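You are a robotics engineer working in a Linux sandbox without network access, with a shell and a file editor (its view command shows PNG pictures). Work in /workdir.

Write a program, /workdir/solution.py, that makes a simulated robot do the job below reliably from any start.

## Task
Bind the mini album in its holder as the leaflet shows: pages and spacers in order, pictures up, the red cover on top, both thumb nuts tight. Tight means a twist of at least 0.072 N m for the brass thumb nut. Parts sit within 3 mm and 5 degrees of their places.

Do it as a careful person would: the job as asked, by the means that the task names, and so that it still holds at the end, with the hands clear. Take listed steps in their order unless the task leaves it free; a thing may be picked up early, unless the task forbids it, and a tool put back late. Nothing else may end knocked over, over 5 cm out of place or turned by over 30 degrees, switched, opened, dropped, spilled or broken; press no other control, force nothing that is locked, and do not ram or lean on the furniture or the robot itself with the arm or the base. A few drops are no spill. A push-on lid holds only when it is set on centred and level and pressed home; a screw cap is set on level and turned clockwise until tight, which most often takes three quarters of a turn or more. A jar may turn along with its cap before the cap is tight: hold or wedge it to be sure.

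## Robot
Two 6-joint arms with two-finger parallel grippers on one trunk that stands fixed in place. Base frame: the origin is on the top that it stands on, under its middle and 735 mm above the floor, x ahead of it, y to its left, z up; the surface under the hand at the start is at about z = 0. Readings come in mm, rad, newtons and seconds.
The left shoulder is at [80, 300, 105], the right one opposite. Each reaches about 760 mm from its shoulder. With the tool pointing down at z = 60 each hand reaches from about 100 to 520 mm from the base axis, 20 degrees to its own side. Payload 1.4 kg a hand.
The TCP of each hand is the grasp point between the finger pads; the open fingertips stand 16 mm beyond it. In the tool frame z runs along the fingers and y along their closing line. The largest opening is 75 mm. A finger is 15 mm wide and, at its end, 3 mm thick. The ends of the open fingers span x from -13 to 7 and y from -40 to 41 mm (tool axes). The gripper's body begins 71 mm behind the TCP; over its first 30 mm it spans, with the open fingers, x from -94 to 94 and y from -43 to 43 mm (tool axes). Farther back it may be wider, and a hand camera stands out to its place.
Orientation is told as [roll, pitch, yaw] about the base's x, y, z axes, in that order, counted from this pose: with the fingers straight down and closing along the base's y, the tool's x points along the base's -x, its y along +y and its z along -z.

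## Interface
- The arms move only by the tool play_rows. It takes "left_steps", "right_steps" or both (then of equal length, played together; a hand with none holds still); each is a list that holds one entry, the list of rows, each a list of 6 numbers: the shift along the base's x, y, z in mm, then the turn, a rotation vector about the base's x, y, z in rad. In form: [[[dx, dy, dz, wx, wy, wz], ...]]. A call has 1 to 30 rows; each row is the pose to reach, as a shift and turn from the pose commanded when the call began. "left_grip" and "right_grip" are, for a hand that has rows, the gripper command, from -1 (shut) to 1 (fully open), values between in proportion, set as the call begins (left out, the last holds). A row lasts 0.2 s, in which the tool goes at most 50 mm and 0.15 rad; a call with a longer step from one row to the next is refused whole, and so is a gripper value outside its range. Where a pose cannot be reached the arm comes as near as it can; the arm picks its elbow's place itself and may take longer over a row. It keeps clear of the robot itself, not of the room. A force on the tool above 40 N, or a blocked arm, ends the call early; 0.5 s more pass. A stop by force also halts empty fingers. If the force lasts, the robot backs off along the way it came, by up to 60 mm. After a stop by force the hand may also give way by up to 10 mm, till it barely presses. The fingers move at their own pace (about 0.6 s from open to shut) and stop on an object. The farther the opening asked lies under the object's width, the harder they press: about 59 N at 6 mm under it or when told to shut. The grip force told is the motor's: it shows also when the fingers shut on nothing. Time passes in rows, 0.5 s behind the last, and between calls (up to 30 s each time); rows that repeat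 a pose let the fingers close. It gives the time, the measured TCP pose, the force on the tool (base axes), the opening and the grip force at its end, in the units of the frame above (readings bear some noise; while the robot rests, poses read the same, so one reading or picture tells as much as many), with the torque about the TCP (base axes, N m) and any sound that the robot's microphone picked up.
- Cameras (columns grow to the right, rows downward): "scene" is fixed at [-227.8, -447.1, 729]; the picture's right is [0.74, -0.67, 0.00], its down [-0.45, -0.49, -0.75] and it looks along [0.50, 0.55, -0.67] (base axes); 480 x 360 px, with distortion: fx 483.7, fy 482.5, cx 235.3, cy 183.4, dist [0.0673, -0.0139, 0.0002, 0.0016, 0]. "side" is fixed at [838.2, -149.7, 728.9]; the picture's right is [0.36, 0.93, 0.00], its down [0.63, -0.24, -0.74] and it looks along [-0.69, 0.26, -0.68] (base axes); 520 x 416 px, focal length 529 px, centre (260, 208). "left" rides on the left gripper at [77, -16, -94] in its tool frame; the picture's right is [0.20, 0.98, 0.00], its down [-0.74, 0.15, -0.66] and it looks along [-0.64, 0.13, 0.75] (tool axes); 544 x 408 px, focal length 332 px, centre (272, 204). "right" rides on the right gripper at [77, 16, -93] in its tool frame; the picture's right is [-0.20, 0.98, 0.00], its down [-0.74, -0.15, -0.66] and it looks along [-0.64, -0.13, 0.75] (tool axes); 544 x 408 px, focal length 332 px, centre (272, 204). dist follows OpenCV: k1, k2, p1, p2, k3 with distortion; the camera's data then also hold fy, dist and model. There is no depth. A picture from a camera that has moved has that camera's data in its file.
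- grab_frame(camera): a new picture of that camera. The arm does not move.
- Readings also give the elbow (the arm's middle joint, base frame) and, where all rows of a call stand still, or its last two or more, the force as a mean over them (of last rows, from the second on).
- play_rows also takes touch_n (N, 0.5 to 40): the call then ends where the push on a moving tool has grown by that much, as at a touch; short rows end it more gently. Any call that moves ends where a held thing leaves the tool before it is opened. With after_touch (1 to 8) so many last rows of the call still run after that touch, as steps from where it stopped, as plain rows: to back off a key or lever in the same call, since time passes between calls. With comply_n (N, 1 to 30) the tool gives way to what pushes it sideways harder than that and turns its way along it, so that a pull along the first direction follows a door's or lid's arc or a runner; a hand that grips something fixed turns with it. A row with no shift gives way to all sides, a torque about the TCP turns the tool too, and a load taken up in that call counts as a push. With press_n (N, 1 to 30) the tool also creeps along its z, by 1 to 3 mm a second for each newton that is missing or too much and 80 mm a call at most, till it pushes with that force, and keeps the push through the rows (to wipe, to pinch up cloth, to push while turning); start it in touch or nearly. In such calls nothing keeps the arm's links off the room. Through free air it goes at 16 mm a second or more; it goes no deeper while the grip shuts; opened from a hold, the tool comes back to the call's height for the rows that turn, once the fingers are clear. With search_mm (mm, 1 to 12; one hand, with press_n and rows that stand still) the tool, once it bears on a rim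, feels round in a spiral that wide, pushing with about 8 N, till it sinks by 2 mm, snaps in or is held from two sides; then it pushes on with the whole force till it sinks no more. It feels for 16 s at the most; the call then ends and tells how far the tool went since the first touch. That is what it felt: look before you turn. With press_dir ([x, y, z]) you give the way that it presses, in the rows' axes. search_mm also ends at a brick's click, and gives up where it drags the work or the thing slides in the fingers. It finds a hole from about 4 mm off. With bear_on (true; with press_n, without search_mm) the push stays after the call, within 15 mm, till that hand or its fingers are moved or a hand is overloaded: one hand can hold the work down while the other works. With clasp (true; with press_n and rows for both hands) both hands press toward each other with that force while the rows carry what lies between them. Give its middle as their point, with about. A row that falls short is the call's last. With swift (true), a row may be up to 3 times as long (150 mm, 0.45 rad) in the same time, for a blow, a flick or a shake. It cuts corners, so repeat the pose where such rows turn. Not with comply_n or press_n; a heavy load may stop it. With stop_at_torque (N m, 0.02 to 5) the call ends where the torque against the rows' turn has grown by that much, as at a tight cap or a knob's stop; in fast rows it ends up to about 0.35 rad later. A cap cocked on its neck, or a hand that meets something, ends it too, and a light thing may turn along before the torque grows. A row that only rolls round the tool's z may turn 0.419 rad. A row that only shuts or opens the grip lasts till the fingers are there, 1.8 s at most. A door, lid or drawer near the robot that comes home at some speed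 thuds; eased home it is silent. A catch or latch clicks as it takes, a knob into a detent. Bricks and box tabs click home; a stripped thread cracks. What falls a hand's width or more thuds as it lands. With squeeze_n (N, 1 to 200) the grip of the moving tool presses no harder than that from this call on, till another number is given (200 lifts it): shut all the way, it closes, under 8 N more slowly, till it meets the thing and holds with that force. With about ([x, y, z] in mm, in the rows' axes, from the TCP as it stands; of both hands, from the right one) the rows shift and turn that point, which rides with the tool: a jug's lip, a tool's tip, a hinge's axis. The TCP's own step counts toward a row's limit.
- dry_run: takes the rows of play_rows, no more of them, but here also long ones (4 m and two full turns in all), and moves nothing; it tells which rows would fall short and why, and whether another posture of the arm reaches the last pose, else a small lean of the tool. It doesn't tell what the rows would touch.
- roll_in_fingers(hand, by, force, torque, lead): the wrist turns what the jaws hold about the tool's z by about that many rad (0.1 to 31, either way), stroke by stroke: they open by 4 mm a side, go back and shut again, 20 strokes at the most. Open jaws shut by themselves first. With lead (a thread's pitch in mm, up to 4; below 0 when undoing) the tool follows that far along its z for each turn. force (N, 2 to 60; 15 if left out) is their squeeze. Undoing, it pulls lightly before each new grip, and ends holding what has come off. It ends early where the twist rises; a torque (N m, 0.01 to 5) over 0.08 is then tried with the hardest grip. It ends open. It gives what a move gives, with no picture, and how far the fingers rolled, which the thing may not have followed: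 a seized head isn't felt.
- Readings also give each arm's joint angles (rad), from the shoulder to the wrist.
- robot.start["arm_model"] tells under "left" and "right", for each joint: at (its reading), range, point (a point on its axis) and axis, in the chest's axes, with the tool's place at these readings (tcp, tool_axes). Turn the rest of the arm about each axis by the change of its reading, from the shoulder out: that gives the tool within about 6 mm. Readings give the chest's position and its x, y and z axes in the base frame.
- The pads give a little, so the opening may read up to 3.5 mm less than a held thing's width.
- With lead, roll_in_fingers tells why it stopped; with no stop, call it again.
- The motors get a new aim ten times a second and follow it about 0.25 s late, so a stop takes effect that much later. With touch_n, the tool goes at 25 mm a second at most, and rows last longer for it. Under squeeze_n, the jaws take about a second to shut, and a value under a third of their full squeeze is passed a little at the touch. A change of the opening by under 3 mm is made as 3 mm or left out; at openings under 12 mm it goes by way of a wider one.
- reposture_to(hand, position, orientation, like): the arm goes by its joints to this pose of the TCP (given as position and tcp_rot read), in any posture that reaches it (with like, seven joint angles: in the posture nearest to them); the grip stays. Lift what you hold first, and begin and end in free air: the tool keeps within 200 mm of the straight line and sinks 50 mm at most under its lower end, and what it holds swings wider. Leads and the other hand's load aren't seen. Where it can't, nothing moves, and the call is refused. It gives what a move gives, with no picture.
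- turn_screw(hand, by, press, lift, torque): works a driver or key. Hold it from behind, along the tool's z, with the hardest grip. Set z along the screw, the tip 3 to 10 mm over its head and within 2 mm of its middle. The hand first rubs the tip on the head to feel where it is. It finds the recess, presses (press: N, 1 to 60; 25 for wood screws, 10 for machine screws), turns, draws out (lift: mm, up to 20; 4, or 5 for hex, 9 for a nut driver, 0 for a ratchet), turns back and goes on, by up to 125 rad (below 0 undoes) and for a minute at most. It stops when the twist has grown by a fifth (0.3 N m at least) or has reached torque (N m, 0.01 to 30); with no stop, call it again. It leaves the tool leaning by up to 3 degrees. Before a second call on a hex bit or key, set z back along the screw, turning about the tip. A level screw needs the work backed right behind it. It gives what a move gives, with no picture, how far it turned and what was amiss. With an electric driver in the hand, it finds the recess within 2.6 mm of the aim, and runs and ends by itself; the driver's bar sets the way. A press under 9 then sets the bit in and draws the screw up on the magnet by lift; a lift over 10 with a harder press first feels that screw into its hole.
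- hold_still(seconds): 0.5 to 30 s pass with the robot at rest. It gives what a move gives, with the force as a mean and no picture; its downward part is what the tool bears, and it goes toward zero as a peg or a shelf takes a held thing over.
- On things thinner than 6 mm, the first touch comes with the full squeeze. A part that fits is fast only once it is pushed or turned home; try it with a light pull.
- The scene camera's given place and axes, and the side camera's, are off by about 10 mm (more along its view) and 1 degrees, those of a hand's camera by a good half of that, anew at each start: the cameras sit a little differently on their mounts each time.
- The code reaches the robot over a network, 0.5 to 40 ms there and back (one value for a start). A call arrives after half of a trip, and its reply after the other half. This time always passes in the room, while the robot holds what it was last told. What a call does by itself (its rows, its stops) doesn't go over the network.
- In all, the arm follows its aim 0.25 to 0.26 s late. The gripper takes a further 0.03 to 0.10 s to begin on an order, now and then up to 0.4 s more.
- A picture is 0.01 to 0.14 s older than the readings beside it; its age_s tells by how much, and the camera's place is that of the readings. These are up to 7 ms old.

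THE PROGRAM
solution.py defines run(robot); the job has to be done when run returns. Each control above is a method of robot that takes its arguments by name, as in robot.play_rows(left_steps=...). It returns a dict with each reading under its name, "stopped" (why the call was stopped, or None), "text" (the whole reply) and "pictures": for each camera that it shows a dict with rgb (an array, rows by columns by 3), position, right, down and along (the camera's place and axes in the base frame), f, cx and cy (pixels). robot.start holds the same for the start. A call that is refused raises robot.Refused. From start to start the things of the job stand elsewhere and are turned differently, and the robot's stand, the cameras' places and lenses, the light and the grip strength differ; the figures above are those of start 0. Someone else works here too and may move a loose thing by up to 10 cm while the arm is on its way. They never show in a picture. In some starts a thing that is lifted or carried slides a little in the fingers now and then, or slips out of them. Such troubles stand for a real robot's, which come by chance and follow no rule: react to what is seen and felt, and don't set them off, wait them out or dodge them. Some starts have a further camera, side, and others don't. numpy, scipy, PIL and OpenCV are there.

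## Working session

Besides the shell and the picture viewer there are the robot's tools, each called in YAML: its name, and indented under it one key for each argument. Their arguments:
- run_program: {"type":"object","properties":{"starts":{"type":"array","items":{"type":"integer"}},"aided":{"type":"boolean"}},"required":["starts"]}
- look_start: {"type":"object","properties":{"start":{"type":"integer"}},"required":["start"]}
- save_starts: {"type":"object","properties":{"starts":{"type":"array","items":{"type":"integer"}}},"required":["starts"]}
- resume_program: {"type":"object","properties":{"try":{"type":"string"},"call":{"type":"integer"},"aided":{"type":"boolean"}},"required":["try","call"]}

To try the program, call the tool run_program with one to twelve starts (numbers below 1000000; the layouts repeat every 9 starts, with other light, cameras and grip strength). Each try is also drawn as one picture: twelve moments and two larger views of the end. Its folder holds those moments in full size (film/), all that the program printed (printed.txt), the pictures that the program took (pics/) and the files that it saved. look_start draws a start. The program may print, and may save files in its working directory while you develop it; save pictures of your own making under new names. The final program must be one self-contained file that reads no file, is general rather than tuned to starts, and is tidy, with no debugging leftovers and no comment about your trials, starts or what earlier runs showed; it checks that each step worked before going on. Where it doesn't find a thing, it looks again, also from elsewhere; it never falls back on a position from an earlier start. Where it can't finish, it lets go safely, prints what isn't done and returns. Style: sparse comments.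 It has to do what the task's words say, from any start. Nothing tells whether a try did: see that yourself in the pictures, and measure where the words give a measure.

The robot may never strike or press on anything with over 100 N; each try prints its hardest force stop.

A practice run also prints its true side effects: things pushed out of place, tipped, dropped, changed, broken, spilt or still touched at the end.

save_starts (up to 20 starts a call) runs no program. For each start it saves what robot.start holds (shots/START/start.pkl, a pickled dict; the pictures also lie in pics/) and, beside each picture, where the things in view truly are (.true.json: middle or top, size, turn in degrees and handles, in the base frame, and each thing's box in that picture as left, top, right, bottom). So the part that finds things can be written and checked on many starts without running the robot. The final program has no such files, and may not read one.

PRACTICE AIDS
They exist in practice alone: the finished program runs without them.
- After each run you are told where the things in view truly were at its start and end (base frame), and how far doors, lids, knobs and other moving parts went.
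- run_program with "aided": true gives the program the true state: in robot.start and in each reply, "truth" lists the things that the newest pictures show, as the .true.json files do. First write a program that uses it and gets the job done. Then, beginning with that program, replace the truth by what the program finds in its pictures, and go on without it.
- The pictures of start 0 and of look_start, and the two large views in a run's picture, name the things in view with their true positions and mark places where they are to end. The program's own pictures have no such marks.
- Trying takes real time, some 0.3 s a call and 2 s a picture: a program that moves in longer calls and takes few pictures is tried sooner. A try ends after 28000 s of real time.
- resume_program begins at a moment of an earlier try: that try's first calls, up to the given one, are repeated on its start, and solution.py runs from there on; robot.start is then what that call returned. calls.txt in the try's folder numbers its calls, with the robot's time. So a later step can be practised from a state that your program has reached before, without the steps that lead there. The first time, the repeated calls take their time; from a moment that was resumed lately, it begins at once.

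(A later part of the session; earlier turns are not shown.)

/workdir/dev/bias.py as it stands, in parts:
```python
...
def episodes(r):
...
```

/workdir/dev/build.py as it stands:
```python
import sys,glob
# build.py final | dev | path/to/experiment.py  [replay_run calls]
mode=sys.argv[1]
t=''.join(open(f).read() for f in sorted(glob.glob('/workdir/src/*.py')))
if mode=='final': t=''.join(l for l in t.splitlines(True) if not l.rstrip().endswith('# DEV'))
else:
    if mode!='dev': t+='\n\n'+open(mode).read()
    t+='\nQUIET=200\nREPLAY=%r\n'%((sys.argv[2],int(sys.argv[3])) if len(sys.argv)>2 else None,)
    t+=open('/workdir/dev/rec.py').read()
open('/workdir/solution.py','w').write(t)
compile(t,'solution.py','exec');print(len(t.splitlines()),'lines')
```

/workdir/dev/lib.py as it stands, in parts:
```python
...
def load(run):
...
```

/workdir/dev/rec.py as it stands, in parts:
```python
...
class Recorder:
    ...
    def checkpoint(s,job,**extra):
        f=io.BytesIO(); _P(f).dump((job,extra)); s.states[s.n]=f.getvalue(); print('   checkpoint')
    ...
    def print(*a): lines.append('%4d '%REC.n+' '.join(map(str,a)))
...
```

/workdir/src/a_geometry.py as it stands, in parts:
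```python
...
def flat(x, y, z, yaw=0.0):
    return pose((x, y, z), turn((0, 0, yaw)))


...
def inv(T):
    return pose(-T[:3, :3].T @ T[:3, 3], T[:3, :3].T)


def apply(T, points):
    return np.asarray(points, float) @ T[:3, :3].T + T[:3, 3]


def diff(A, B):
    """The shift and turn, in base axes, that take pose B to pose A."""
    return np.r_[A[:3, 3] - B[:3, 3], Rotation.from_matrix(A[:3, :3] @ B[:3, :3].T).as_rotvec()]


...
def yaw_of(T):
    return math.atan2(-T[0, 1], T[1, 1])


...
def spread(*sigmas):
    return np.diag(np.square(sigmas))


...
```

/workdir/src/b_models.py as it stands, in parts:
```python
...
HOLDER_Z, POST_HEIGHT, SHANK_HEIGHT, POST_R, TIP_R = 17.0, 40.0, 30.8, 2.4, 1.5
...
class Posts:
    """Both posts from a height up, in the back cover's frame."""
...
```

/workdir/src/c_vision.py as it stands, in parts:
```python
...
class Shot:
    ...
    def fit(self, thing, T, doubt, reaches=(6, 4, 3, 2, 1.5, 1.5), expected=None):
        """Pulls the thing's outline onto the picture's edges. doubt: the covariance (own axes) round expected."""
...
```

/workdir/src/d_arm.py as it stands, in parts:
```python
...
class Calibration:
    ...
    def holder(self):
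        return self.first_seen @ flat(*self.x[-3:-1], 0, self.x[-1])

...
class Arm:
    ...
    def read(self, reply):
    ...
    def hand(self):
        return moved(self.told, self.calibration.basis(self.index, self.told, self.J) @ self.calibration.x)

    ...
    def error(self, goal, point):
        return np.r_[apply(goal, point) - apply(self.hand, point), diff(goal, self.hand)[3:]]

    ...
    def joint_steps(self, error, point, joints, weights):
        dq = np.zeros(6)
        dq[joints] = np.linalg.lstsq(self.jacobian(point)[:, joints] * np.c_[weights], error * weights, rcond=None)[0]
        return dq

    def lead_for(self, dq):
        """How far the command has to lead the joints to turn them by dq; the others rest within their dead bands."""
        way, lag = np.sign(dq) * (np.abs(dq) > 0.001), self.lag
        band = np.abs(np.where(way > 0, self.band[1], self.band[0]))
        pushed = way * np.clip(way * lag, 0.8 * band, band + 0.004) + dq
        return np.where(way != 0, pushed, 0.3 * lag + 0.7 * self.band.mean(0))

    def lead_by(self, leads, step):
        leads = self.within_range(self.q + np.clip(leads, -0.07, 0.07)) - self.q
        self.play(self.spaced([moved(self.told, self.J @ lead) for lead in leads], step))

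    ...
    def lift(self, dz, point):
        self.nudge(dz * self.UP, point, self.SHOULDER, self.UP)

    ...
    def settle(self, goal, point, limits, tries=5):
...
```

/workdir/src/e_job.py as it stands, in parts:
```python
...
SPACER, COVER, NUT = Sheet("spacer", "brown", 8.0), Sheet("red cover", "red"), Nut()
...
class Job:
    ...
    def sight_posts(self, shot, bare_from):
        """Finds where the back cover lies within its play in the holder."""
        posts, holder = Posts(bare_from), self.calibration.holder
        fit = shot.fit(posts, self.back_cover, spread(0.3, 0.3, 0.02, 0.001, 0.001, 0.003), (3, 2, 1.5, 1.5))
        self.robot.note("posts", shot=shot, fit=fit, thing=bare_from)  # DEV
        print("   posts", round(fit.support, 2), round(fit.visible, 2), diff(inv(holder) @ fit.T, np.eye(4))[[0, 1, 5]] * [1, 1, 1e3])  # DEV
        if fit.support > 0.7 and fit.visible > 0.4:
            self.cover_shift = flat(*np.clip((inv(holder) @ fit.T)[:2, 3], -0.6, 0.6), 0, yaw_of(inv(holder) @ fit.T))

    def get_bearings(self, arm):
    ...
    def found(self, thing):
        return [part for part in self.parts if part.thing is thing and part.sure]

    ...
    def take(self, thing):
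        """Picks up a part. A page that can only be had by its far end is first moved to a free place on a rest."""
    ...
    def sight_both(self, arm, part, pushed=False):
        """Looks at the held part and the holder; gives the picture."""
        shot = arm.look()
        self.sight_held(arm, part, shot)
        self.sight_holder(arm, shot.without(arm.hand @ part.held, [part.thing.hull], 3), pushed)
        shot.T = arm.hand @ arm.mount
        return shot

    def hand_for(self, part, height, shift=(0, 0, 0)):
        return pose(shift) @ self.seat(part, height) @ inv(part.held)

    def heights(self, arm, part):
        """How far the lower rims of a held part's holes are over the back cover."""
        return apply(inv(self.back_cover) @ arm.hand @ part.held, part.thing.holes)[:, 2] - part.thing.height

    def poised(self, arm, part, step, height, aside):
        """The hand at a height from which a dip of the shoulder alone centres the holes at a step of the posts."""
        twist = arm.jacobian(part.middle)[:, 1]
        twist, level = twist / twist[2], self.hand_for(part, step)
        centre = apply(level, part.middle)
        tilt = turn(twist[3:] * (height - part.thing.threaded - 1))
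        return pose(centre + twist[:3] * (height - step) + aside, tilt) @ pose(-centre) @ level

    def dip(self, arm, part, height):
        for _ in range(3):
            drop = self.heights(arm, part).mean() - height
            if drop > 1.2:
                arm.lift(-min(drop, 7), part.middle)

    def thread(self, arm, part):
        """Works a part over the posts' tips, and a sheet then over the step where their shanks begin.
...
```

View /workdir/tmp/a.png

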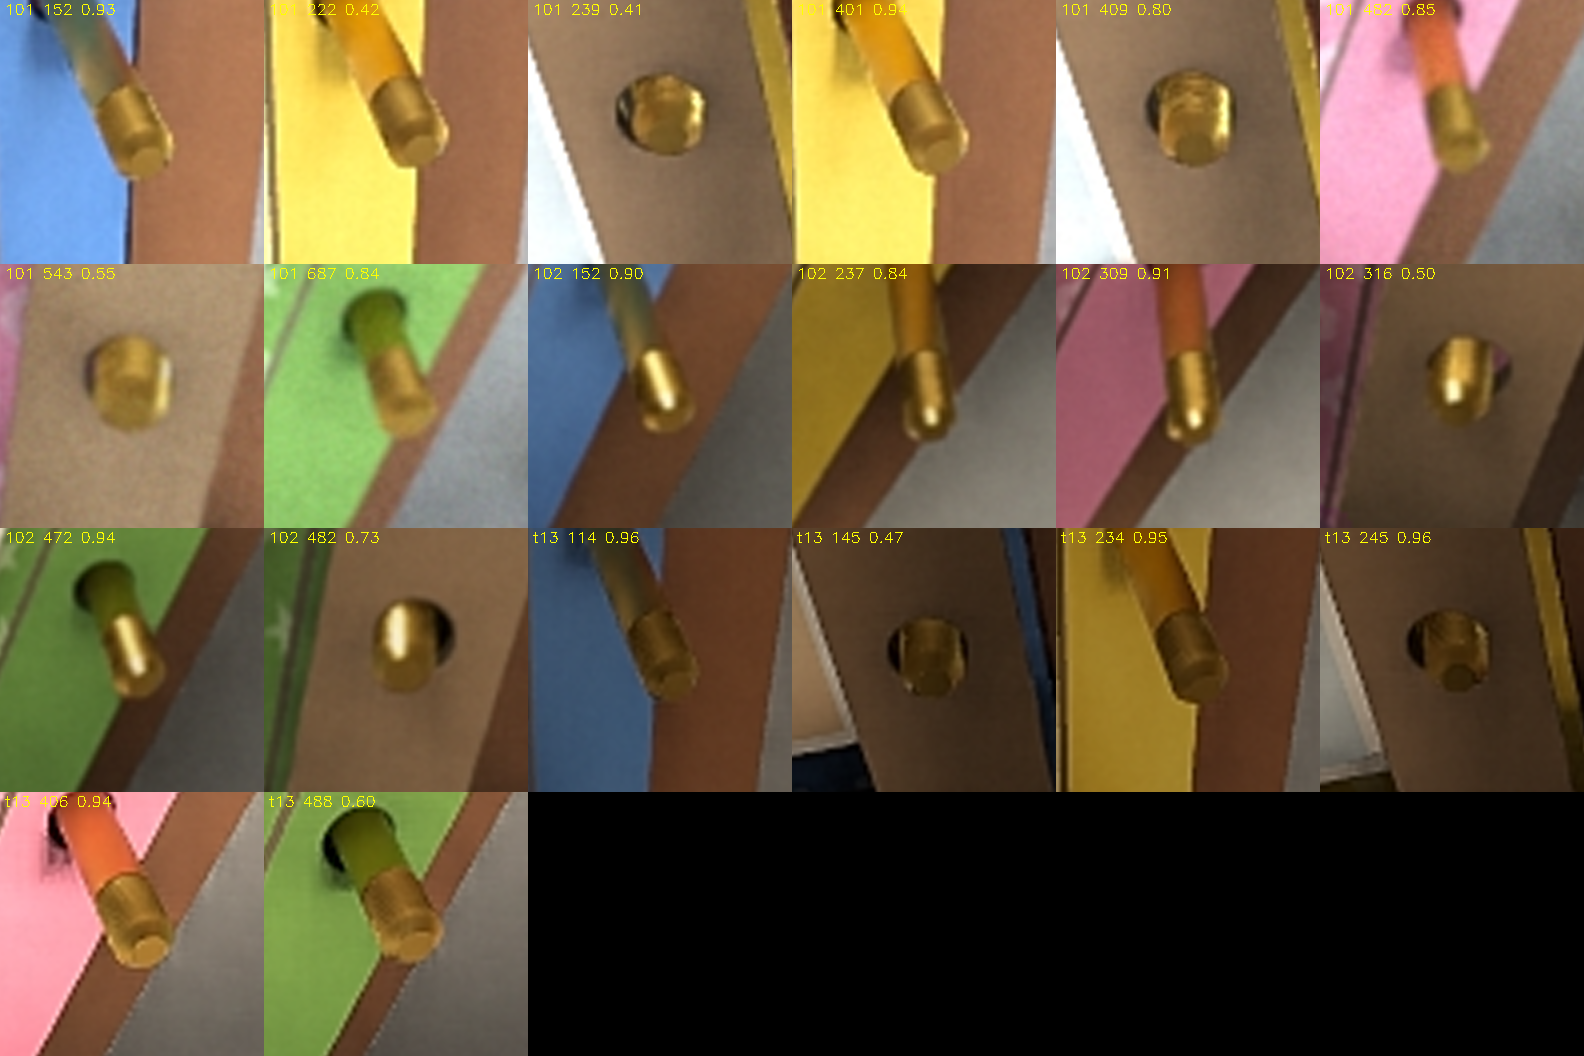

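```bash
cd /workdir/dev && cat > p2.py <<'EOF'
from bias import *
def postfit(shot,holder,bare):
    posts=Posts(bare)
    starts=[holder@flat(x,y,0) for x in(-1,0,1) for y in(-0.6,0,0.6)]
    fits=[shot.fit(posts,T,spread(0.8,0.5,0.02,0.001,0.001,0.003),(2,1.5,1.5),holder) for T in starts]
    return max(fits,key=lambda f:f.good.sum())
for r in sys.argv[1:]:
    L,N=load(r);P={d['n']:d for d in N if d['tag']=='posts'}
    for ep in episodes(r):
        if ep[0]['held']['thing'].name!='spacer': continue
        print('--',r,ep[0]['held']['arm'])
        for e in [e for e in ep if e['n'] in P][:7]:
            d=P[e['n']];sh=d['shot'];h=e['holder']
            H=sh.T@inv(h['shot'].T)@h['fit'].T
            f=postfit(sh,H,d['thing'].bare_from)
            c=diff(inv(H)@f.T,np.eye(4));old=diff(inv(H)@d['fit'].T,np.eye(4))
            bc=[np.array(t['centre'][:2]) for t in e['held']['truth'] if 'back cover' in t['name']]
            print(e['n'],'old %.2f'%d['fit'].support,old[:2],'new %.2f'%f.support,c[:2],'spacer',e['rel'][:3,3]-(0,21,3),'err',(e['rel'][:3,3]-(0,0,1.5)-e['true'])[[0,2]])
EOF
python3 p2.py 025_start101 025_start102 022_start17
```

```text
-- 025_start101 right
152 old 0.93 [ 0.09 -0.38] new 0.95 [ 0.16 -0.33] spacer [-10.74 -43.31  54.48] err [ 0.26 -0.02]
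-- 025_start101 right
222 old 0.42 [ 0.39 -0.17] new 0.93 [-0.26  0.42] spacer [-10.67 -42.84  53.88] err [-0.67 -0.62]
239 old 0.41 [ 0.58 -0.53] new 0.81 [-0.22 -0.03] spacer [-0.01 -0.8  33.2 ] err [-1.01 -0.3 ]
241 old 0.62 [ 0.59 -0.48] new 0.92 [-0.28 -0.08] spacer [ 0.   -0.84 33.18] err [-1.   -0.32]
243 old 0.61 [ 0.54 -0.47] new 0.85 [-0.27 -0.13] spacer [ 0.22 -0.65 33.22] err [-0.78 -0.28]
247 old 0.41 [ 0.57 -0.42] new 0.96 [-0.11 -0.12] spacer [ 0.36 -0.68 30.98] err [-0.64 -0.52]
249 old 0.29 [ 0.57 -0.47] new 0.96 [-0.25  0.05] spacer [ 0.34 -0.51 31.08] err [-0.66 -0.42]
251 old 0.52 [ 0.58 -0.43] new 0.84 [0.06 0.04] spacer [ 0.6  -0.54 30.99] err [-0.4  -0.51]
-- 025_start101 right
401 old 0.94 [0.25 0.04] new 0.90 [-0.07  0.02] spacer [-10.12 -43.47  54.2 ] err [-0.12 -0.3 ]
407 old 0.76 [ 0.19 -0.01] new 0.88 [ 0.11 -0.01] spacer [ 0.01 -0.87 31.88] err [-0.99  0.38]
409 old 0.80 [0.26 0.02] new 0.84 [0.24 0.01] spacer [-0.49 -0.11 33.15] err [-1.49  1.65]
413 old 0.75 [ 0.37 -0.05] new 0.97 [ 0.5 -0.2] spacer [ 0.65 -0.09 32.16] err [-0.35  0.66]
417 old 0.96 [ 0.34 -0.04] new 0.97 [ 0.24 -0.11] spacer [ 0.44  0.05 31.82] err [-0.56  0.32]
-- 025_start101 left
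482 old 0.85 [0.23 0.33] new 0.85 [0.19 0.35] spacer [-13.71 -37.45  54.9 ] err [-0.71  0.4 ]
539 old 0.70 [0.26 0.35] new 0.68 [ 0.   -0.24] spacer [ 0.14 -0.17 31.88] err [-0.86  0.38]
541 old 0.66 [0.34 0.3 ] new 0.61 [ 0.33 -0.11] spacer [ 0.32 -0.33 31.94] err [-0.68  0.44]
543 old 0.55 [0.32 0.24] new 0.64 [0.28 0.11] spacer [ 0.23 -0.48 32.04] err [-0.77  0.54]
551 old 0.61 [0.2  0.28] new 0.55 [ 0.19 -0.2 ] spacer [ 0.11 -0.15 33.32] err [-0.89  0.82]
558 old 0.59 [0.16 0.27] new 0.57 [ 0.17 -0.05] spacer [ 0.06 -0.17 33.39] err [-0.94  0.89]
565 old 0.59 [0.32 0.31] new 0.66 [-0.01 -0.17] spacer [-0.1  -0.15 33.3 ] err [-1.1  0.8]
-- 025_start101 left
687 old 0.84 [0.42 0.38] new 0.84 [0.28 0.33] spacer [ -9.52 -43.66  51.55] err [-0.52  0.05]
-- 025_start102 left
152 old 0.90 [ 0.04 -0.37] new 0.96 [ 0.11 -0.3 ] spacer [-12.68 -41.89  51.63] err [-0.68  0.13]
-- 025_start102 left
237 old 0.84 [ 0.01 -0.38] new 0.86 [ 0.07 -0.38] spacer [-14.09 -42.39  50.95] err [-0.09 -0.55]
-- 025_start102 left
309 old 0.91 [ 0.09 -0.27] new 0.97 [ 0.45 -0.14] spacer [-13.71 -41.69  52.92] err [-0.71  0.42]
316 old 0.50 [ 0.05 -0.26] new 0.85 [-0.39  0.1 ] spacer [-2.37  0.35 33.59] err [-1.37  0.09]
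326 old 0.91 [-0.02 -0.16] new 0.93 [ 0.03 -0.05] spacer [-0.12 -0.91 31.47] err [-1.12 -0.03]
328 old 0.93 [-0.04 -0.02] new 0.93 [-0.09  0.06] spacer [-0.19 -0.97 31.42] err [-1.19 -0.08]
330 old 0.91 [ 0.02 -0.02] new 0.91 [ 0.06 -0.02] spacer [-0.05 -1.08 31.46] err [-1.05 -0.04]
338 old 0.73 [-0.06 -0.01] new 0.73 [-0.14 -0.03] spacer [-0.26 -0.8  33.37] err [-1.26  0.87]
345 old 0.68 [-0.22  0.06] new 0.83 [-0.27  0.05] spacer [-0.34 -0.59 33.39] err [-1.34  0.89]
-- 025_start102 left
472 old 0.94 [ 0.09 -0.36] new 0.94 [ 0.14 -0.3 ] spacer [-14.34 -41.08  52.64] err [-1.34  1.14]
482 old 0.73 [ 0.15 -0.25] new 0.95 [0.08 0.09] spacer [-1.44  0.74 33.13] err [-0.44  0.63]
484 old 0.74 [ 0.04 -0.21] new 0.81 [-0.07 -0.17] spacer [ 0.02 -0.46 33.16] err [-0.98  0.66]
488 old 0.82 [ 0.19 -0.17] new 0.95 [ 0.37 -0.06] spacer [ 0.29 -0.52 31.42] err [-0.71 -0.08]
490 old 0.91 [ 0.28 -0.17] new 0.95 [ 0.26 -0.14] spacer [ 0.28 -0.6  31.45] err [-0.72 -0.05]
492 old 0.95 [ 0.39 -0.17] new 0.98 [ 0.37 -0.17] spacer [ 0.4  -0.7  31.46] err [-0.6  -0.04]
500 old 0.98 [ 0.45 -0.2 ] new 1.00 [ 0.44 -0.17] spacer [ 0.44 -0.69 31.75] err [-0.56  0.25]
-- 022_start17 left
116 old 0.90 [ 0.07 -0.39] new 0.92 [ 0.2  -0.26] spacer [-11.09 -44.11  51.  ] err [0.91 0.5 ]
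-- 022_start17 right
216 old 0.81 [-0.2   0.06] new 0.84 [0.11 0.18] spacer [-10.78 -42.28  51.77] err [-0.78  0.27]
227 old 0.44 [-0.13  0.1 ] new 0.78 [0.16 0.11] spacer [-2.17 -0.28 32.45] err [-1.17  0.95]
234 old 0.30 [-0.23  0.02] new 0.73 [0.54 0.18] spacer [-0.71  0.32 32.59] err [-0.71  1.09]
249 old 0.71 [-0.18  0.1 ] new 0.83 [-0.09 -0.01] spacer [-0.89  0.78 32.89] err [-0.89  1.39]
257 old 0.38 [-0.23  0.2 ] new 0.77 [0.41 0.15] spacer [-0.13  0.81 32.72] err [-1.13  1.22]
262 old 0.37 [-0.17  0.18] new 0.78 [0.6  0.13] spacer [-0.1   0.36 32.78] err [-1.1   1.28]
266 old 0.30 [-0.2   0.16] new 0.82 [0.21 0.26] spacer [-0.45  0.49 32.61] err [-1.45  1.11]
-- 022_start17 right
411 old 0.81 [-0.16 -0.44] new 0.88 [ 0.17 -0.31] spacer [-11.45 -43.89  51.4 ] err [-0.45 -0.1 ]
-- 022_start17 left
505 old 0.93 [ 0.55 -0.39] new 0.92 [ 0.7  -0.35] spacer [-10.   -43.3   53.07] err [0.   1.57]
531 old 0.67 [ 0.54 -0.47] new 0.82 [-0.38  0.07] spacer [ 0.89 -1.19 32.48] err [-0.11  0.98]
535 old 0.67 [ 0.58 -0.4 ] new 0.86 [-0.25 -0.05] spacer [ 0.95 -1.3  32.42] err [-0.05  0.92]
537 old 0.50 [ 0.6 -0.4] new 0.86 [-0.27 -0.08] spacer [ 0.98 -1.37 32.48] err [-0.02  0.98]
539 old 0.74 [ 0.58 -0.38] new 0.75 [ 0.41 -0.11] spacer [ 1.58 -1.24 32.68] err [0.58 1.18]
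544 old 0.72 [ 0.57 -0.37] new 0.60 [ 0.3  -0.08] spacer [ 0.31 -0.5  32.7 ] err [-0.69  1.2 ]
550 old 0.78 [ 0.64 -0.39] new 0.84 [ 0.65 -0.07] spacer [ 0.8  -0.9  32.71] err [-0.2   1.21]
```

```bash
cd /workdir && python3 - <<'EOF'
p='src/e_job.py';t=open(p).read()
def rep(a,b):
    global t
    assert t.count(a)==1,(t.count(a),a); t=t.replace(a,b)
rep('''        fit = shot.fit(posts, self.back_cover, spread(0.3, 0.3, 0.02, 0.001, 0.001, 0.003), (3, 2, 1.5, 1.5))
''','''        doubt = spread(0.8, 0.5, 0.02, 0.001, 0.001, 0.003)
        fit = max((shot.fit(posts, holder @ flat(x, y, 0), doubt, (2, 1.5, 1.5), holder) for x in (-1, 0, 1) for y in (-0.6, 0, 0.6)),
                  key=lambda f: f.good.sum())
''')
rep('''        if fit.support > 0.7 and fit.visible > 0.4:
            self.cover_shift = flat(*np.clip((inv(holder) @ fit.T)[:2, 3], -0.6, 0.6), 0, yaw_of(inv(holder) @ fit.T))
''','''        found = fit.support > 0.72 and fit.visible > 0.4
        shift = diff(inv(holder) @ fit.T, np.eye(4)) if found else diff(self.cover_shift, np.eye(4)) / 2
        self.cover_shift = flat(*np.clip(shift[:2], -1, 1), 0, shift[5])
''')
open(p,'w').write(t)
EOF
cat > dev/e_rub.py <<'EOF'
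def rub2(self, error, point, path, step):
    lead, before, leads = self.lead_for(self.joint_steps(error, point, self.SHOULDER, self.UP)), 0, []
    for x,y in path:
        dq = self.joint_steps(error + np.r_[x*self.hand[:3,0]+y*self.hand[:3,1], 0, 0, 0], point, self.WRIST, [1, 1, 0, 0, 0, 40])
        leads.append(np.r_[lead[:3], (dq + np.where(dq > before, self.band[1], self.band[0]))[3:]])
        before = dq
    self.lead_by(leads, step)
def circ(r0,r1,turns,n=6): 
    k=int(turns*n); return [((r0+(r1-r0)*i/k)*math.cos(2*math.pi*i/n),(r0+(r1-r0)*i/k)*math.sin(2*math.pi*i/n)) for i in range(k+1)]+[(0,0)]
VAR={'x1.7':([(1.7,0),(-1.7,0),(0,0)],1.6),'x3':([(3,0),(-3,0),(0,0)],1.6),'c1.5':(circ(1.5,1.5,2),3),'s1-3':(circ(1,3,3),4),'X':([(2.5,1.5),(-2.5,-1.5),(-2.5,1.5),(2.5,-1.5),(0,0)],2.5)}
_init=Job.__init__
def __init__(s,robot): _init(s,robot); s.todo=[SPACER]*4
Job.__init__=__init__
def _bind(s):
    rng=np.random.default_rng(1)
    want=1 if s.found(SPACER)[0].T[0,3]%2<5 and s.calibration.holder[0,3]>275 else -1
    s.parts=[p for p in s.parts if p.sure and p.T[1,3]*want>0]
    arm,part=s.take(SPACER); s.thread(arm,part); s.robot.checkpoint(s)
    names=list(VAR);k=0
    for trial in range(70):
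        for _ in range(2):
            if s.heights(arm,part).mean()<33: arm.lift(34.3-s.heights(arm,part).mean(),part.middle)
        a=rng.uniform(0,6.3);aside=np.r_[np.array([math.cos(a),math.sin(a)])*rng.uniform(0.7,1.3),0]
        arm.settle(s.poised(arm,part,SHANK_HEIGHT,34,aside),part.middle,(0.5,1.5,0.04,0.006),4)
        press=(3.3,1.8)[k//len(names)%2]
        s.dip(arm,part,SHANK_HEIGHT-3.3 if press>3 else SHANK_HEIGHT-2.3)
        shot=s.sight_both(arm,part,True);h=s.heights(arm,part)
        off=lambda:(apply(inv(s.calibration.holder)@arm.hand@part.held,SPACER.holes)-apply(part.seat,SPACER.holes)).ravel()
        if h.max()<29.9: print('T direct',aside[:2],off());continue
        o=off();name=names[k%len(names)];k+=1
        rub2(arm,arm.error(s.hand_for(part,SHANK_HEIGHT-press,aside),part.middle),part.middle,*VAR[name])
        s.sight_both(arm,part,True);h2=s.heights(arm,part)
        print('T rub',name,press,'OK' if h2.mean()<h.mean()-1.0 else 'no',aside[:2],o,off(),arm.force)
Job.bind=_bind
EOF
python3 dev/build.py dev/e_rub.py
```

```text
1460 lines
```

run_program:
  starts: [101,102]
  aided: true

```text
start 101: the program ran to its end; ended at 1194 s after 941 calls; force stops 0; side effects: album spacer is still touched; picture: runs/026_start101/film.png
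truly, at the start (base frame, mm): blue album page middle [164.0, -120.0, 12.0], turned -92.0 degrees; chipboard spacer middle [328.0, 215.0, 11.0], turned 11.0 degrees; yellow album page middle [218.0, 376.0, 12.0], turned -95.0 degrees; chipboard spacer middle [297.0, -86.0, 11.0], turned -25.0 degrees; pink album page middle [167.0, -32.0, 12.0], turned -92.0 degrees; chipboard spacer middle [373.0, 224.0, 11.0], turned 11.0 degrees; green album page middle [203.0, 201.0, 12.0], turned -95.0 degrees; chipboard spacer middle [339.0, -105.0, 11.0], turned -25.0 degrees; white title page middle [210.0, 288.0, 11.0], turned -95.0 degrees; album front cover middle [161.0, -208.0, 11.0], turned -92.0 degrees; brass thumb nut middle [352.0, 104.0, 6.0], turned -81.0 degrees; brass thumb nut middle [300.0, 14.0, 6.0], turned -84.0 degrees; spacer rest middle [350.0, 219.0, 5.0], turned 11.0 degrees; album leaflet middle [520.0, 190.0, 133.0], turned -93.0 degrees; letter t type block middle [549.0, -223.0, 12.0], turned 3.0 degrees; wood furniture strip middle [492.0, -155.0, 6.0], turned 90.0 degrees
truly, at the end (base frame, mm): blue album page middle [164.0, -120.0, 12.0], turned -92.0 degrees; chipboard spacer middle [328.0, 215.0, 11.0], turned 11.0 degrees; yellow album page middle [218.0, 376.0, 12.0], turned -95.0 degrees; chipboard spacer middle [297.0, -86.0, 11.0], turned -25.0 degrees; pink album page middle [167.0, -32.0, 12.0], turned -92.0 degrees; chipboard spacer middle [373.0, 224.0, 11.0], turned 11.0 degrees; green album page middle [203.0, 201.0, 12.0], turned -95.0 degrees; chipboard spacer middle [243.0, 105.0, 50.0], turned -90.0 degrees; white title page middle [210.0, 288.0, 11.0], turned -95.0 degrees; album front cover middle [161.0, -208.0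, 11.0], turned -92.0 degrees; brass thumb nut middle [352.0, 104.0, 6.0], turned -81.0 degrees; brass thumb nut middle [300.0, 14.0, 6.0], turned -84.0 degrees; album back cover middle [242.0, 85.0, 36.0], turned -90.0 degrees; page rest middle [210.0, 288.0, 5.0], turned -95.0 degrees; spacer rest middle [350.0, 219.0, 5.0], turned 11.0 degrees; spacer rest middle [318.0, -95.0, 5.0], turned -25.0 degrees
 0.5  1.2 29.9] [0.7 0.7 2.1]
 941 T rub c1.5 1.8 no [-0.4 -0.9] [ 0.   0.8 32.8 -0.   0.7 31.5] [ 0.   0.9 32.7  0.   0.9 31.4] [-2.5 -2.1  2. ]
 941 The album is bound and both thumb nuts are tight. 
cpu 28

start 102: the program ran to its end; ended at 832 s after 689 calls; force stops 0; side effects: album spacer is still touched; picture: runs/026_start102/film.png
truly, at the start (base frame, mm): blue album page middle [194.0, -112.0, 12.0], turned -116.0 degrees; chipboard spacer middle [387.0, 240.0, 11.0], turned 6.0 degrees; yellow album page middle [246.0, 392.0, 12.0], turned -106.0 degrees; chipboard spacer middle [374.0, -68.0, 11.0], turned 28.0 degrees; pink album page middle [232.0, -33.0, 12.0], turned -116.0 degrees; chipboard spacer middle [433.0, 245.0, 11.0], turned 6.0 degrees; green album page middle [199.0, 223.0, 12.0], turned -106.0 degrees; chipboard spacer middle [415.0, -46.0, 11.0], turned 28.0 degrees; white title page middle [223.0, 307.0, 11.0], turned -106.0 degrees; album front cover middle [155.0, -191.0, 11.0], turned -116.0 degrees; brass thumb nut middle [435.0, 148.0, 6.0], turned -93.0 degrees; brass thumb nut middle [399.0, 72.0, 6.0], turned -88.0 degrees; spacer rest middle [410.0, 243.0, 5.0], turned 6.0 degrees; album leaflet middle [572.0, 192.0, 133.0], turned -88.0 degrees; page rest middle [223.0, 307.0, 5.0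], turned -106.0 degrees; wood furniture strip middle [542.0, -155.0, 6.0], turned 90.0 degrees
truly, at the end (base frame, mm): blue album page middle [194.0, -112.0, 12.0], turned -116.0 degrees; chipboard spacer middle [387.0, 240.0, 11.0], turned 6.0 degrees; yellow album page middle [246.0, 392.0, 12.0], turned -106.0 degrees; chipboard spacer middle [374.0, -68.0, 11.0], turned 28.0 degrees; pink album page middle [232.0, -33.0, 12.0], turned -116.0 degrees; chipboard spacer middle [292.0, 106.0, 45.0], turned 90.0 degrees; green album page middle [199.0, 223.0, 12.0], turned -106.0 degrees; chipboard spacer middle [415.0, -46.0, 11.0], turned 28.0 degrees; white title page middle [223.0, 307.0, 11.0], turned -106.0 degrees; album front cover middle [155.0, -191.0, 11.0], turned -116.0 degrees; brass thumb nut middle [435.0, 148.0, 6.0], turned -93.0 degrees; brass thumb nut middle [399.0, 72.0, 6.0], turned -88.0 degrees; album back cover middle [292.0, 85.0, 36.0], turned -90.0 degrees; spacer rest middle [410.0, 243.0, 5.0], turned 6.0 degrees; spacer rest middle [394.0, -57.0, 5.0], turned 28.0 degrees; page rest middle [223.0, 307.0, 5.0], turned -106.0 degrees
0.8 -0.3 27.4 -0.8 -0.4 26. ]
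 684 T direct [-1.  -0.7] [-0.2 -0.2 27.5 -0.3 -0.5 26.3]
 689 T direct [-0.4 -0.9] [-1.  -0.4 27.4 -1.1 -0.6 25.8]
 689 The album is bound and both thumb nuts are tight. 
cpu 35
```

```bash
cd /workdir; for s in 101 102; do echo == $s; grep -c 'T direct' runs/026_start$s/out.txt; grep 'T rub' runs/026_start$s/out.txt | cut -c1-150 | sed 's/  */ /g'; done
```

```text
== 101
12
 221 T rub x1.7 3.3 OK [-1.3 -0.1] [-0.3 0.2 30.4 -0.3 0.2 30.4] [-1. 0.2 28.4 -1. 0.2 27.9] [-1.2 -2.8 -0.1]
 241 T rub x3 3.3 no [-0.4 0.9] [-0. 1.7 31.5 -0. 1.7 31.7] [ 0. 1.7 31.5 0. 1.8 31.5] [0.1 0.2 2.8]
 257 T rub c1.5 3.3 no [-0.7 -0.2] [-0.8 0. 32.2 -0.8 0.1 32.5] [-0.9 0.1 32.1 -0.9 0.2 32.2] [-1.9 -3.6 1.6]
 269 T rub s1-3 3.3 no [ 0. -1.] [-0.4 0.1 32.2 -0.4 0.1 32.3] [-0.6 0.1 32. -0.6 0.2 32.1] [-0.8 -2.9 2.2]
 296 T rub X 3.3 no [0.6 0.7] [ 0.3 1. 32. 0.3 1.1 32.1] [ 0.4 0.7 31.1 0.4 0.9 31.2] [-2.4 -3.9 1.1]
 304 T rub x1.7 1.8 OK [0.2 0.8] [ 0.9 1.4 32.2 0.9 1.3 31.7] [-0.2 0.5 29.6 -0.2 0.4 29. ] [-1.3 -4.4 -0.5]
 313 T rub x3 1.8 no [ 0. -0.9] [-0.5 0.2 32.1 -0.5 0.2 31.5] [-0.5 0.2 32.1 -0.5 0.2 31.4] [-0.3 -1.2 2.5]
 321 T rub c1.5 1.8 no [-1.3 0.1] [-0.6 0.3 32. -0.6 0.2 31.3] [-0.6 0.2 31.9 -0.6 0.6 31.2] [-3.2 -4.6 0.8]
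 342 T rub s1-3 1.8 no [-0.8 -0.2] [-0. 0.2 31.9 -0. 0.5 31.3] [-0.4 0.5 31.7 -0.4 0.7 30.9] [-2.3 -4.8 0.9]
 360 T rub X 1.8 OK [-0.8 -0.1] [-0.4 0.2 33. -0.4 0.2 32. ] [-0.1 1.1 29.8 -0.1 1.2 29.2] [-0.3 -0.8 0.6]
 371 T rub x1.7 3.3 no [-0.8 -0.8] [-0.5 0.3 31.9 -0.5 0.2 30.8] [-0.5 0.4 31.8 -0.5 0.5 30.7] [-1.8 -4.1 0.9]
 383 T rub x3 3.3 no [-0.9 -0.8] [-0.6 0.4 31.8 -0.7 0.4 30.8] [-0.7 0.5 31.9 -0.7 0.4 30.3] [-1.8 -3.4 1.5]
 395 T rub c1.5 3.3 OK [1. 0.3] [ 0.3 0.3 30.7 0.3 0.4 30. ] [ 0.2 0.4 27.9 0.2 0.5 27. ] [-1.9 -2.2 0.5]
 406 T rub s1-3 3.3 OK [-0.7 0.2] [ 0.1 0.1 33.2 0.1 0.2 32.5] [ 0.4 0.1 29.5 0.4 0.5 28.9] [-0.9 -0.8 0.8]
 418 T rub X 3.3 no [-0.8 -0.9] [-0.2 0.5 32.2 -0.2 0.1 31.2] [-0.1 0.1 32. -0.1 0.2 31.2] [-0.3 0.4 3.6]
 430 T rub x1.7 1.8 no [-0.7 -0.5] [-0.9 0.2 31.4 -0.9 0.3 30.3] [-0.9 0.4 31.5 -0.9 0.3 30.1] [-1. -2.1 1.5]
 441 T rub x3 1.8 no [ 0.6 -0.8] [ 1.2 0.3 32.4 1.2 0.3 31.7] [ 0.4 0.4 32.1 0.4 0.4 31.5] [-1.4 -4.7 -0.1]
 450 T rub c1.5 1.8 OK [-1.1 -0.1] [-1. 0.3 32.9 -1. 0.2 31.5] [-1. 0.3 31.3 -1. 0.3 29.9] [-0.2 -1. 2.4]
 463 T rub s1-3 1.8 no [0.7 1. ] [ 0.7 0.1 31.1 0.7 0.3 30.6] [ 0.6 0.2 31.1 0.6 0.4 30.6] [-2.3 -1.5 2.8]
 473 T rub X 1.8 OK [-0.5 -1.1] [ 0.1 0.2 32.7 0.1 0.3 31.9] [-0.5 0.3 31.3 -0.5 0.4 30.2] [-2.3 -3.6 1.7]
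 490 T rub x1.7 3.3 no [0.3 0.7] [ 0.7 0.5 31.1 0.7 0.8 30.4] [ 0.4 1.2 32.1 0.4 1.1 31. ] [0. 0.6 2.9]
 500 T rub x3 3.3 no [ 0.8 -0.9] [ 0.2 0.3 31.7 0.2 0.4 30.7] [ 0.3 0.4 31.4 0.2 0.5 30.2] [-0.5 -1.4 2.8]
 511 T rub c1.5 3.3 no [ 0.7 -0.7] [ 0. 0.4 31.4 0. 0.3 29.8] [ 0. -0.1 30.5 0. 0.3 29.1] [-2.1 -1.9 2.1]
 534 T rub s1-3 3.3 OK [-0.7 -0.9] [-0.8 0.4 32.8 -0.8 0.1 30.9] [-0.2 -0.2 30.3 -0.3 0.4 29. ] [-1.1 -1.9 2.1]
 545 T rub X 3.3 no [ 0.5 -0.7] [ 1.4 -0.2 31.9 1.4 -0.1 30.9] [ 1.3 -0.1 31.8 1.3 0.1 30.9] [-2.2 -3.8 1.2]
 564 T rub x1.7 1.8 no [ 0.4 -1.2] [ 0.5 0.4 32.6 0.5 0.5 31.5] [ 0.7 0.5 32.7 0.6 0.6 31.3] [-1.8 -3.6 1.9]
 572 T rub x3 1.8 no [0.6 0.8] [ 0.6 0.9 32.7 0.6 1. 31.4] [ 0.6 0.9 32.7 0.6 0.9 31.3] [-2.3 -3.8 0.9]
 580 T rub c1.5 1.8 no [ 0.8 -0.6] [ 0.2 0.4 31.1 0.2 0.4 29.5] [ 0.4 -0.2 30.1 0.4 0.3 28.8] [-2.1 -4.3 1.9]
 591 T rub s1-3 1.8 OK [-0.6 -0.4] [-1.1 0.4 33.7 -1.1 0.4 31.2] [ 4.7 0.5 30.2 4.7 0.6 27.8] [-0.3 -2.1 0.5]
 603 T rub X 1.8 no [-0.6 -1.1] [-1.1 0.4 31.2 -1.1 0.4 31.1] [-1. 0.4 31.1 -1. 0.7 31. ] [-2.5 -5.4 0.2]
 615 T rub x1.7 3.3 no [ 0.6 -1.1] [ 0.5 0.3 31.2 0.5 0.6 32. ] [ 0.5 0.5 31.4 0.5 0.7 32. ] [-1.7 -2.6 0.9]
 626 T rub x3 3.3 no [-0.4 -0.7] [ 0.1 0.4 31.1 0.1 0.4 31.4] [ 0.2 0.5 31.2 0.2 0.5 31.1] [-2.5 -5.7 1. ]
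 637 T rub c1.5 3.3 no [ 0.1 -0.8] [ 0.2 0.4 31.1 0.2 0.4 31.2] [ 0.2 0.4 30.9 0.2 0.5 31.1] [-1.3 -2.3 3.5]
 648 T rub s1-3 3.3 no [ 0.4 -0.6] [ 0.2 0.4 31. 0.2 0.5 31.1] [ 0.3 -0. 30.4 0.3 0.2 30.3] [-2.3 -3.6 0.9]
 658 T rub X 3.3 no [ 0.4 -0.7] [ 0.4 0.5 31.1 0.4 0.5 31.2] [ 0.5 0.6 31.2 0.5 0.7 31. ] [-1.2 -1.8 2.5]
 670 T rub x1.7 1.8 no [-0.6 0.6] [-0.5 0.5 31.3 -0.5 0.5 30.1] [-0.4 0.7 31.3 -0.4 0.7 30.2] [-1.3 -3.2 0.6]
 682 T rub x3 1.8 OK [-0.3 -0.8] [-0.6 0.6 32.2 -0.6 0.5 30.8] [-0.6 0.7 31.2 -0.6 0.7 29.7] [-2.5 -3.9 -1.2]
 692 T rub c1.5 1.8 no [-0.6 0.4] [ 3.3 0.5 31.2 3.2 0.6 29.6] [-1. 0.7 31.3 -1.1 0.7 28.5] [1.1 1.7 3.4]
 703 T rub s1-3 1.8 no [-0.1 0.9] [ 0.3 2.5 33.4 0.3 2.4 31.1] [ 0.4 1.8 33.2 0.4 2.4 31.3] [-3.2 -4.9 1.1]
 711 T rub X 1.8 no [0.8 0.7] [ 0.1 0.7 33.5 0.1 1.1 31.3] [ 0.2 0.8 33.5 0.1 1.2 31.5] [-1.5 -0.5 4. ]
 722 T rub x1.7 3.3 no [-0.8 0.8] [ 0.5 0.6 31.8 0.5 0.4 30.9] [ 0.5 0.8 32.1 0.5 0.6 30.8] [-2.3 -2.9 1.5]
 734 T rub x3 3.3 no [-0.5 -0.8] [-0.6 0.7 31.3 -0.7 0.8 29.1] [-0.6 0.9 31.5 -0.6 0.9 29.2] [ 0.1 -1.4 2.9]
 746 T rub c1.5 3.3 no [ 0.7 -0.8] [ 0.5 0.7 31.1 0.5 0.9 29.2] [ 0.5 0.8 31. 0.4 1. 29. ] [-2.4 -4.5 0.3]
 759 T rub s1-3 3.3 no [ 0.3 -0.8] [ 0.5 0.7 31. 0.5 0.9 28.8] [ 0.5 0.7 30.9 0.5 1. 28.5] [-2.7 -3.3 0.6]
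 771 T rub X 3.3 no [-0.8 -0.2] [ 0.5 0.8 33.1 0.5 0.6 31.4] [ 0.5 0.7 33. 0.5 0.9 31.5] [-1.7 -2.8 2.4]
 778 T rub x1.7 1.8 no [ 0.8 -0. ] [ 0.7 0.8 33.2 0.7 0.9 31.4] [ 0.7 0.9 33.1 0.7 0.9 31.2] [-0.8 -0.5 2.7]
 786 T rub x3 1.8 no [-0. 0.7] [-0.4 0.9 31.2 -0.5 0.7 28.4] [-0.5 0.9 31.4 -0.6 1.3 28. ] [-1.1 -2.9 1.3]
 797 T rub c1.5 1.8 OK [-0.1 1.2] [ 0.3 0.6 31. 0.3 0.9 30.4] [ 5.3 2. 28.1 5.3 2.2 26.7] [-1.4 -1.3 0.5]
 810 T rub s1-3 1.8 OK [-0.2 -0.7] [-1.1 0.5 31.6 -1.1 0.4 31. ] [ 0.5 1. 28.9 0.5 1.6 29.6] [-0.7 0.5 2.2]
 822 T rub X 1.8 OK [-0.7 0.7] [-0.3 1.3 30.3 -0.3 1.3 29.8] [ 1. 1.5 27.3 1. 1.6 26.7] [-0.3 -0.8 0.3]
 844 T rub x1.7 3.3 OK [-1. -0.6] [-0.1 0.4 31.6 -0.1 0.7 31. ] [-0.2 0.7 30.9 -0.2 0.8 29.6] [-1.7 -3.9 0.3]
 856 T rub x3 3.3 no [-0.1 -0.9] [ 0.6 0.8 31.1 0.6 0.8 29.4] [ 0. 0.7 30.7 -0. 0.8 29.2] [-1.4 -3.5 1.7]
 868 T rub c1.5 3.3 OK [-0.9 0.3] [-0.6 0.8 31. -0.6 0.7 28.6] [-0.3 -0.1 29.5 -0.3 0.6 27.8] [-1.7 -2.6 2.9]
 897 T rub s1-3 3.3 no [-0.4 1. ] [ 0.7 -0. 30.8 0.7 0.3 30.5] [ 0.5 0.9 31.7 0.5 1. 31.5] [-1.7 -1.6 4.3]
 907 T rub X 3.3 no [ 1.1 -0.2] [ 1.4 0.8 32. 1.4 0.8 31.3] [ 0.7 0.7 31.6 0.7 0.7 31.2] [-1.9 -2.7 3.6]
 918 T rub x1.7 1.8 no [ 0.3 -1.1] [ 0.7 0.8 32.9 0.7 0.8 32.4] [ 0.7 0.9 32.1 0.7 0.7 31.4] [0.5 0.6 3.1]
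 929 T rub x3 1.8 OK [-1. -0.7] [-0.9 0.8 32.8 -1. 0.6 30.9] [ 0.5 0.9 31.2 0.5 1.2 29.9] [0.7 0.7 2.1]
 941 T rub c1.5 1.8 no [-0.4 -0.9] [ 0. 0.8 32.8 -0. 0.7 31.5] [ 0. 0.9 32.7 0. 0.9 31.4] [-2.5 -2.1 2. ]
== 102
36
 131 T rub x1.7 3.3 no [-1.3 -0.1] [-0.2 -0. 31.3 -0.2 -0. 31.1] [-0.3 0. 31.4 -0.3 -0. 30.9] [-1.3 1.8 3.7]
 143 T rub x3 3.3 no [0.8 1. ] [ 0.5 1. 31.6 0.5 1.1 30.8] [ 0. 0.9 31.6 0. 0.9 31.1] [-2.1 1.6 3.8]
 150 T rub c1.5 3.3 no [-0.4 0.9] [-0. 0.8 31.8 -0. 0.9 30.9] [ 1.2 0.6 32.2 1.2 0.8 30.5] [-1.6 1.2 4. ]
 168 T rub s1-3 3.3 no [-0.7 -0.2] [-0.8 0.3 32.1 -0.8 0.6 29.8] [-0.9 0.3 32.3 -0.9 0.3 29.5] [-3.1 2.2 4.4]
 186 T rub X 3.3 no [-0.6 1. ] [-0.5 1. 31.2 -0.5 0.7 31. ] [ 0.4 0.9 31.5 0.4 0.7 30.5] [-1.6 1.5 5. ]
 197 T rub x1.7 1.8 no [-0.3 0.9] [-0.9 1. 31.3 -0.9 0.8 31. ] [-0.8 0.9 31.3 -0.8 0.7 30.9] [-2.2 1.5 3.9]
 206 T rub x3 1.8 no [0.6 0.7] [ 0.6 0.8 25.9 0.4 0.6 30.7] [ 0.7 0.7 25.8 0.6 0.8 30.9] [ 1.1 -1.1 -0.8]
 221 T rub c1.5 1.8 no [ 0. -0.9] [ 0.4 -0.6 30.8 0.4 -0.5 31. ] [ 0.3 -0.6 30.8 0.3 -0.5 30.9] [-2.6 1.6 2.1]
 234 T rub s1-3 1.8 no [-1.3 0.1] [-0. 0.6 31. -0. 0.8 30.2] [-0.9 0.7 30.8 -0.9 0.8 30.5] [-2.8 1.9 3.1]
 255 T rub X 1.8 no [0.7 1.1] [ 1.4 0.9 30.8 1.4 1.1 30.2] [ 0.8 0.9 30.8 0.8 1.1 30.5] [-2.1 1.5 2.4]
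 277 T rub x1.7 3.3 no [-0.9 -0.8] [ 0.1 -0.9 31.4 0.1 -0.8 30. ] [ 0.1 -0.9 31.6 0.1 -0.8 30. ] [-0.6 0.5 3.7]
 295 T rub x3 3.3 no [-0.7 0.2] [ 0.9 0.7 30.7 0.9 1.2 30.1] [ 0.8 0.8 30.8 0.8 1.2 30. ] [-1.6 1. 3.7]
 303 T rub c1.5 3.3 no [-0.8 -0.9] [-0.8 -0.2 30.8 -0.8 -0.4 30.3] [-0.8 -0.3 30.9 -0.8 -0.4 30.4] [-3. 2.4 4.3]
 313 T rub s1-3 3.3 no [-0.7 -0.5] [-0.3 -0.6 27.2 -0.4 -0.7 30.3] [-0.5 -0.8 26.6 -0.5 -0.6 30.3] [-2. 1.4 2.9]
 333 T rub X 3.3 no [0.7 1. ] [ 0.9 0.9 30.8 0.9 0.8 30.3] [ 0.9 1. 30.8 0.8 0.8 30.3] [-1.9 2.2 3.8]
 351 T rub x1.7 1.8 no [0.4 1.1] [ 0.6 1.1 31.3 0.6 1.1 30.4] [ 0.7 1. 31.5 0.7 1. 30.4] [-3.2 2. 2.3]
 360 T rub x3 1.8 OK [0.3 0.7] [ 1.1 0.8 31. 1. 0.8 28.6] [ 0.6 0.8 28.4 0.5 0.7 24.8] [-2.2 1.5 -0.7]
 391 T rub c1.5 1.8 no [-0.7 -0.9] [-0.8 -0.1 30.7 -0.8 -0.1 30.4] [-0.9 -0.1 30.8 -0.9 -0.2 30.4] [-1.1 2.3 2.6]
 404 T rub s1-3 1.8 no [ 0.5 -0.7] [ 0.8 -0.8 30.9 0.8 -0.8 30.3] [ 1.4 -0.9 31.1 1.4 -0.7 29.9] [-2.8 2.9 3.3]
 424 T rub X 1.8 no [0.6 0.8] [ 0.8 0.5 30.2 0.7 0.3 26.9] [-0.4 -0.1 30.7 -0.4 0.3 27.4] [-0.5 0.4 -1.2]
 464 T rub x1.7 3.3 no [ 0.4 -0.6] [ 0.5 -1. 27.7 0.4 -1. 30.6] [ 0.4 -0.9 27.3 0.4 -0.9 30.3] [-0.7 1.5 2.9]
 482 T rub x3 3.3 no [-0.6 0.6] [-1. 0.9 31.7 -1. 0.9 30.7] [-0.7 0.9 31.9 -0.7 0.9 30.2] [-2.3 1.3 3.7]
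 512 T rub c1.5 3.3 OK [0.8 0.7] [ 0.8 0.6 31.5 0.8 0.4 30.8] [ 0.7 -0.2 26.7 0.7 0.1 25.3] [-0.7 0.7 0.6]
 522 T rub s1-3 3.3 no [-0.8 0.8] [-0.9 0.5 31.4 -0.9 0.2 30.6] [-1.1 0.2 31.8 -1.1 0.4 30.4] [-2.5 1.7 3.4]
 554 T rub X 3.3 no [ 0.8 -0. ] [ 0.7 -0.4 31.4 0.7 -0.3 30.7] [ 0.6 -0.3 31.6 0.6 -0.3 30.7] [-2.5 2. 3.5]
 565 T rub x1.7 1.8 no [-0. 0.7] [ 0.7 0.8 31.9 0.7 1.1 30.6] [ 1.4 0.7 31.9 1.4 1. 30.1] [-2.4 2.3 2.7]
 575 T rub x3 1.8 no [-0.1 1.2] [-1. 0.2 31.6 -1. -0.2 30.8] [-0.9 -0.5 31.8 -0.9 -0.3 30.7] [-3.2 1.6 0.8]
 595 T rub c1.5 1.8 no [-0.7 0.7] [ 0.2 0.8 32.3 0.2 1.1 30. ] [ 0.2 0.6 32.4 0.2 0.9 29.9] [-0.8 1.7 3.7]
 608 T rub s1-3 1.8 no [-0.5 -0.8] [-0.8 -0.7 31.5 -0.9 -1. 30.6] [-0.9 -1.3 31.7 -0.9 -1. 30.3] [-2.7 2.1 3.1]
 615 T rub X 1.8 no [-1. -0.6] [-0.6 -0.8 30.2 -0.6 -0.3 28.3] [-0.1 0.2 29.5 -0.1 0.4 27.7] [-2.2 1.8 -1.2]
 633 T rub x1.7 3.3 no [-0.9 0.3] [ 0.8 0.8 32. 0.8 0.7 30.6] [ 1.3 0.9 32. 1.3 0.8 29.9] [-2.6 1.4 3.5]
 651 T rub x3 3.3 no [-0.2 0.9] [-0.2 0.9 31.6 -0.3 0.8 30. ] [-0.2 0.9 31.9 -0.3 0.8 29.6] [-3.1 1.6 3.3]
 663 T rub c1.5 3.3 no [-0.4 1. ] [-0.8 0.9 31. -0.8 0.4 30.5] [-1. 0.5 31.2 -1. 0.5 30.4] [-2. 0.8 3.8]
 674 T rub s1-3 3.3 OK [ 1.1 -0.2] [ 0.7 -0.6 31.3 0.7 -0.5 30.4] [ 0.6 -1.1 28.3 0.6 -0.8 25.7] [-0.3 0.4 0.9]
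```

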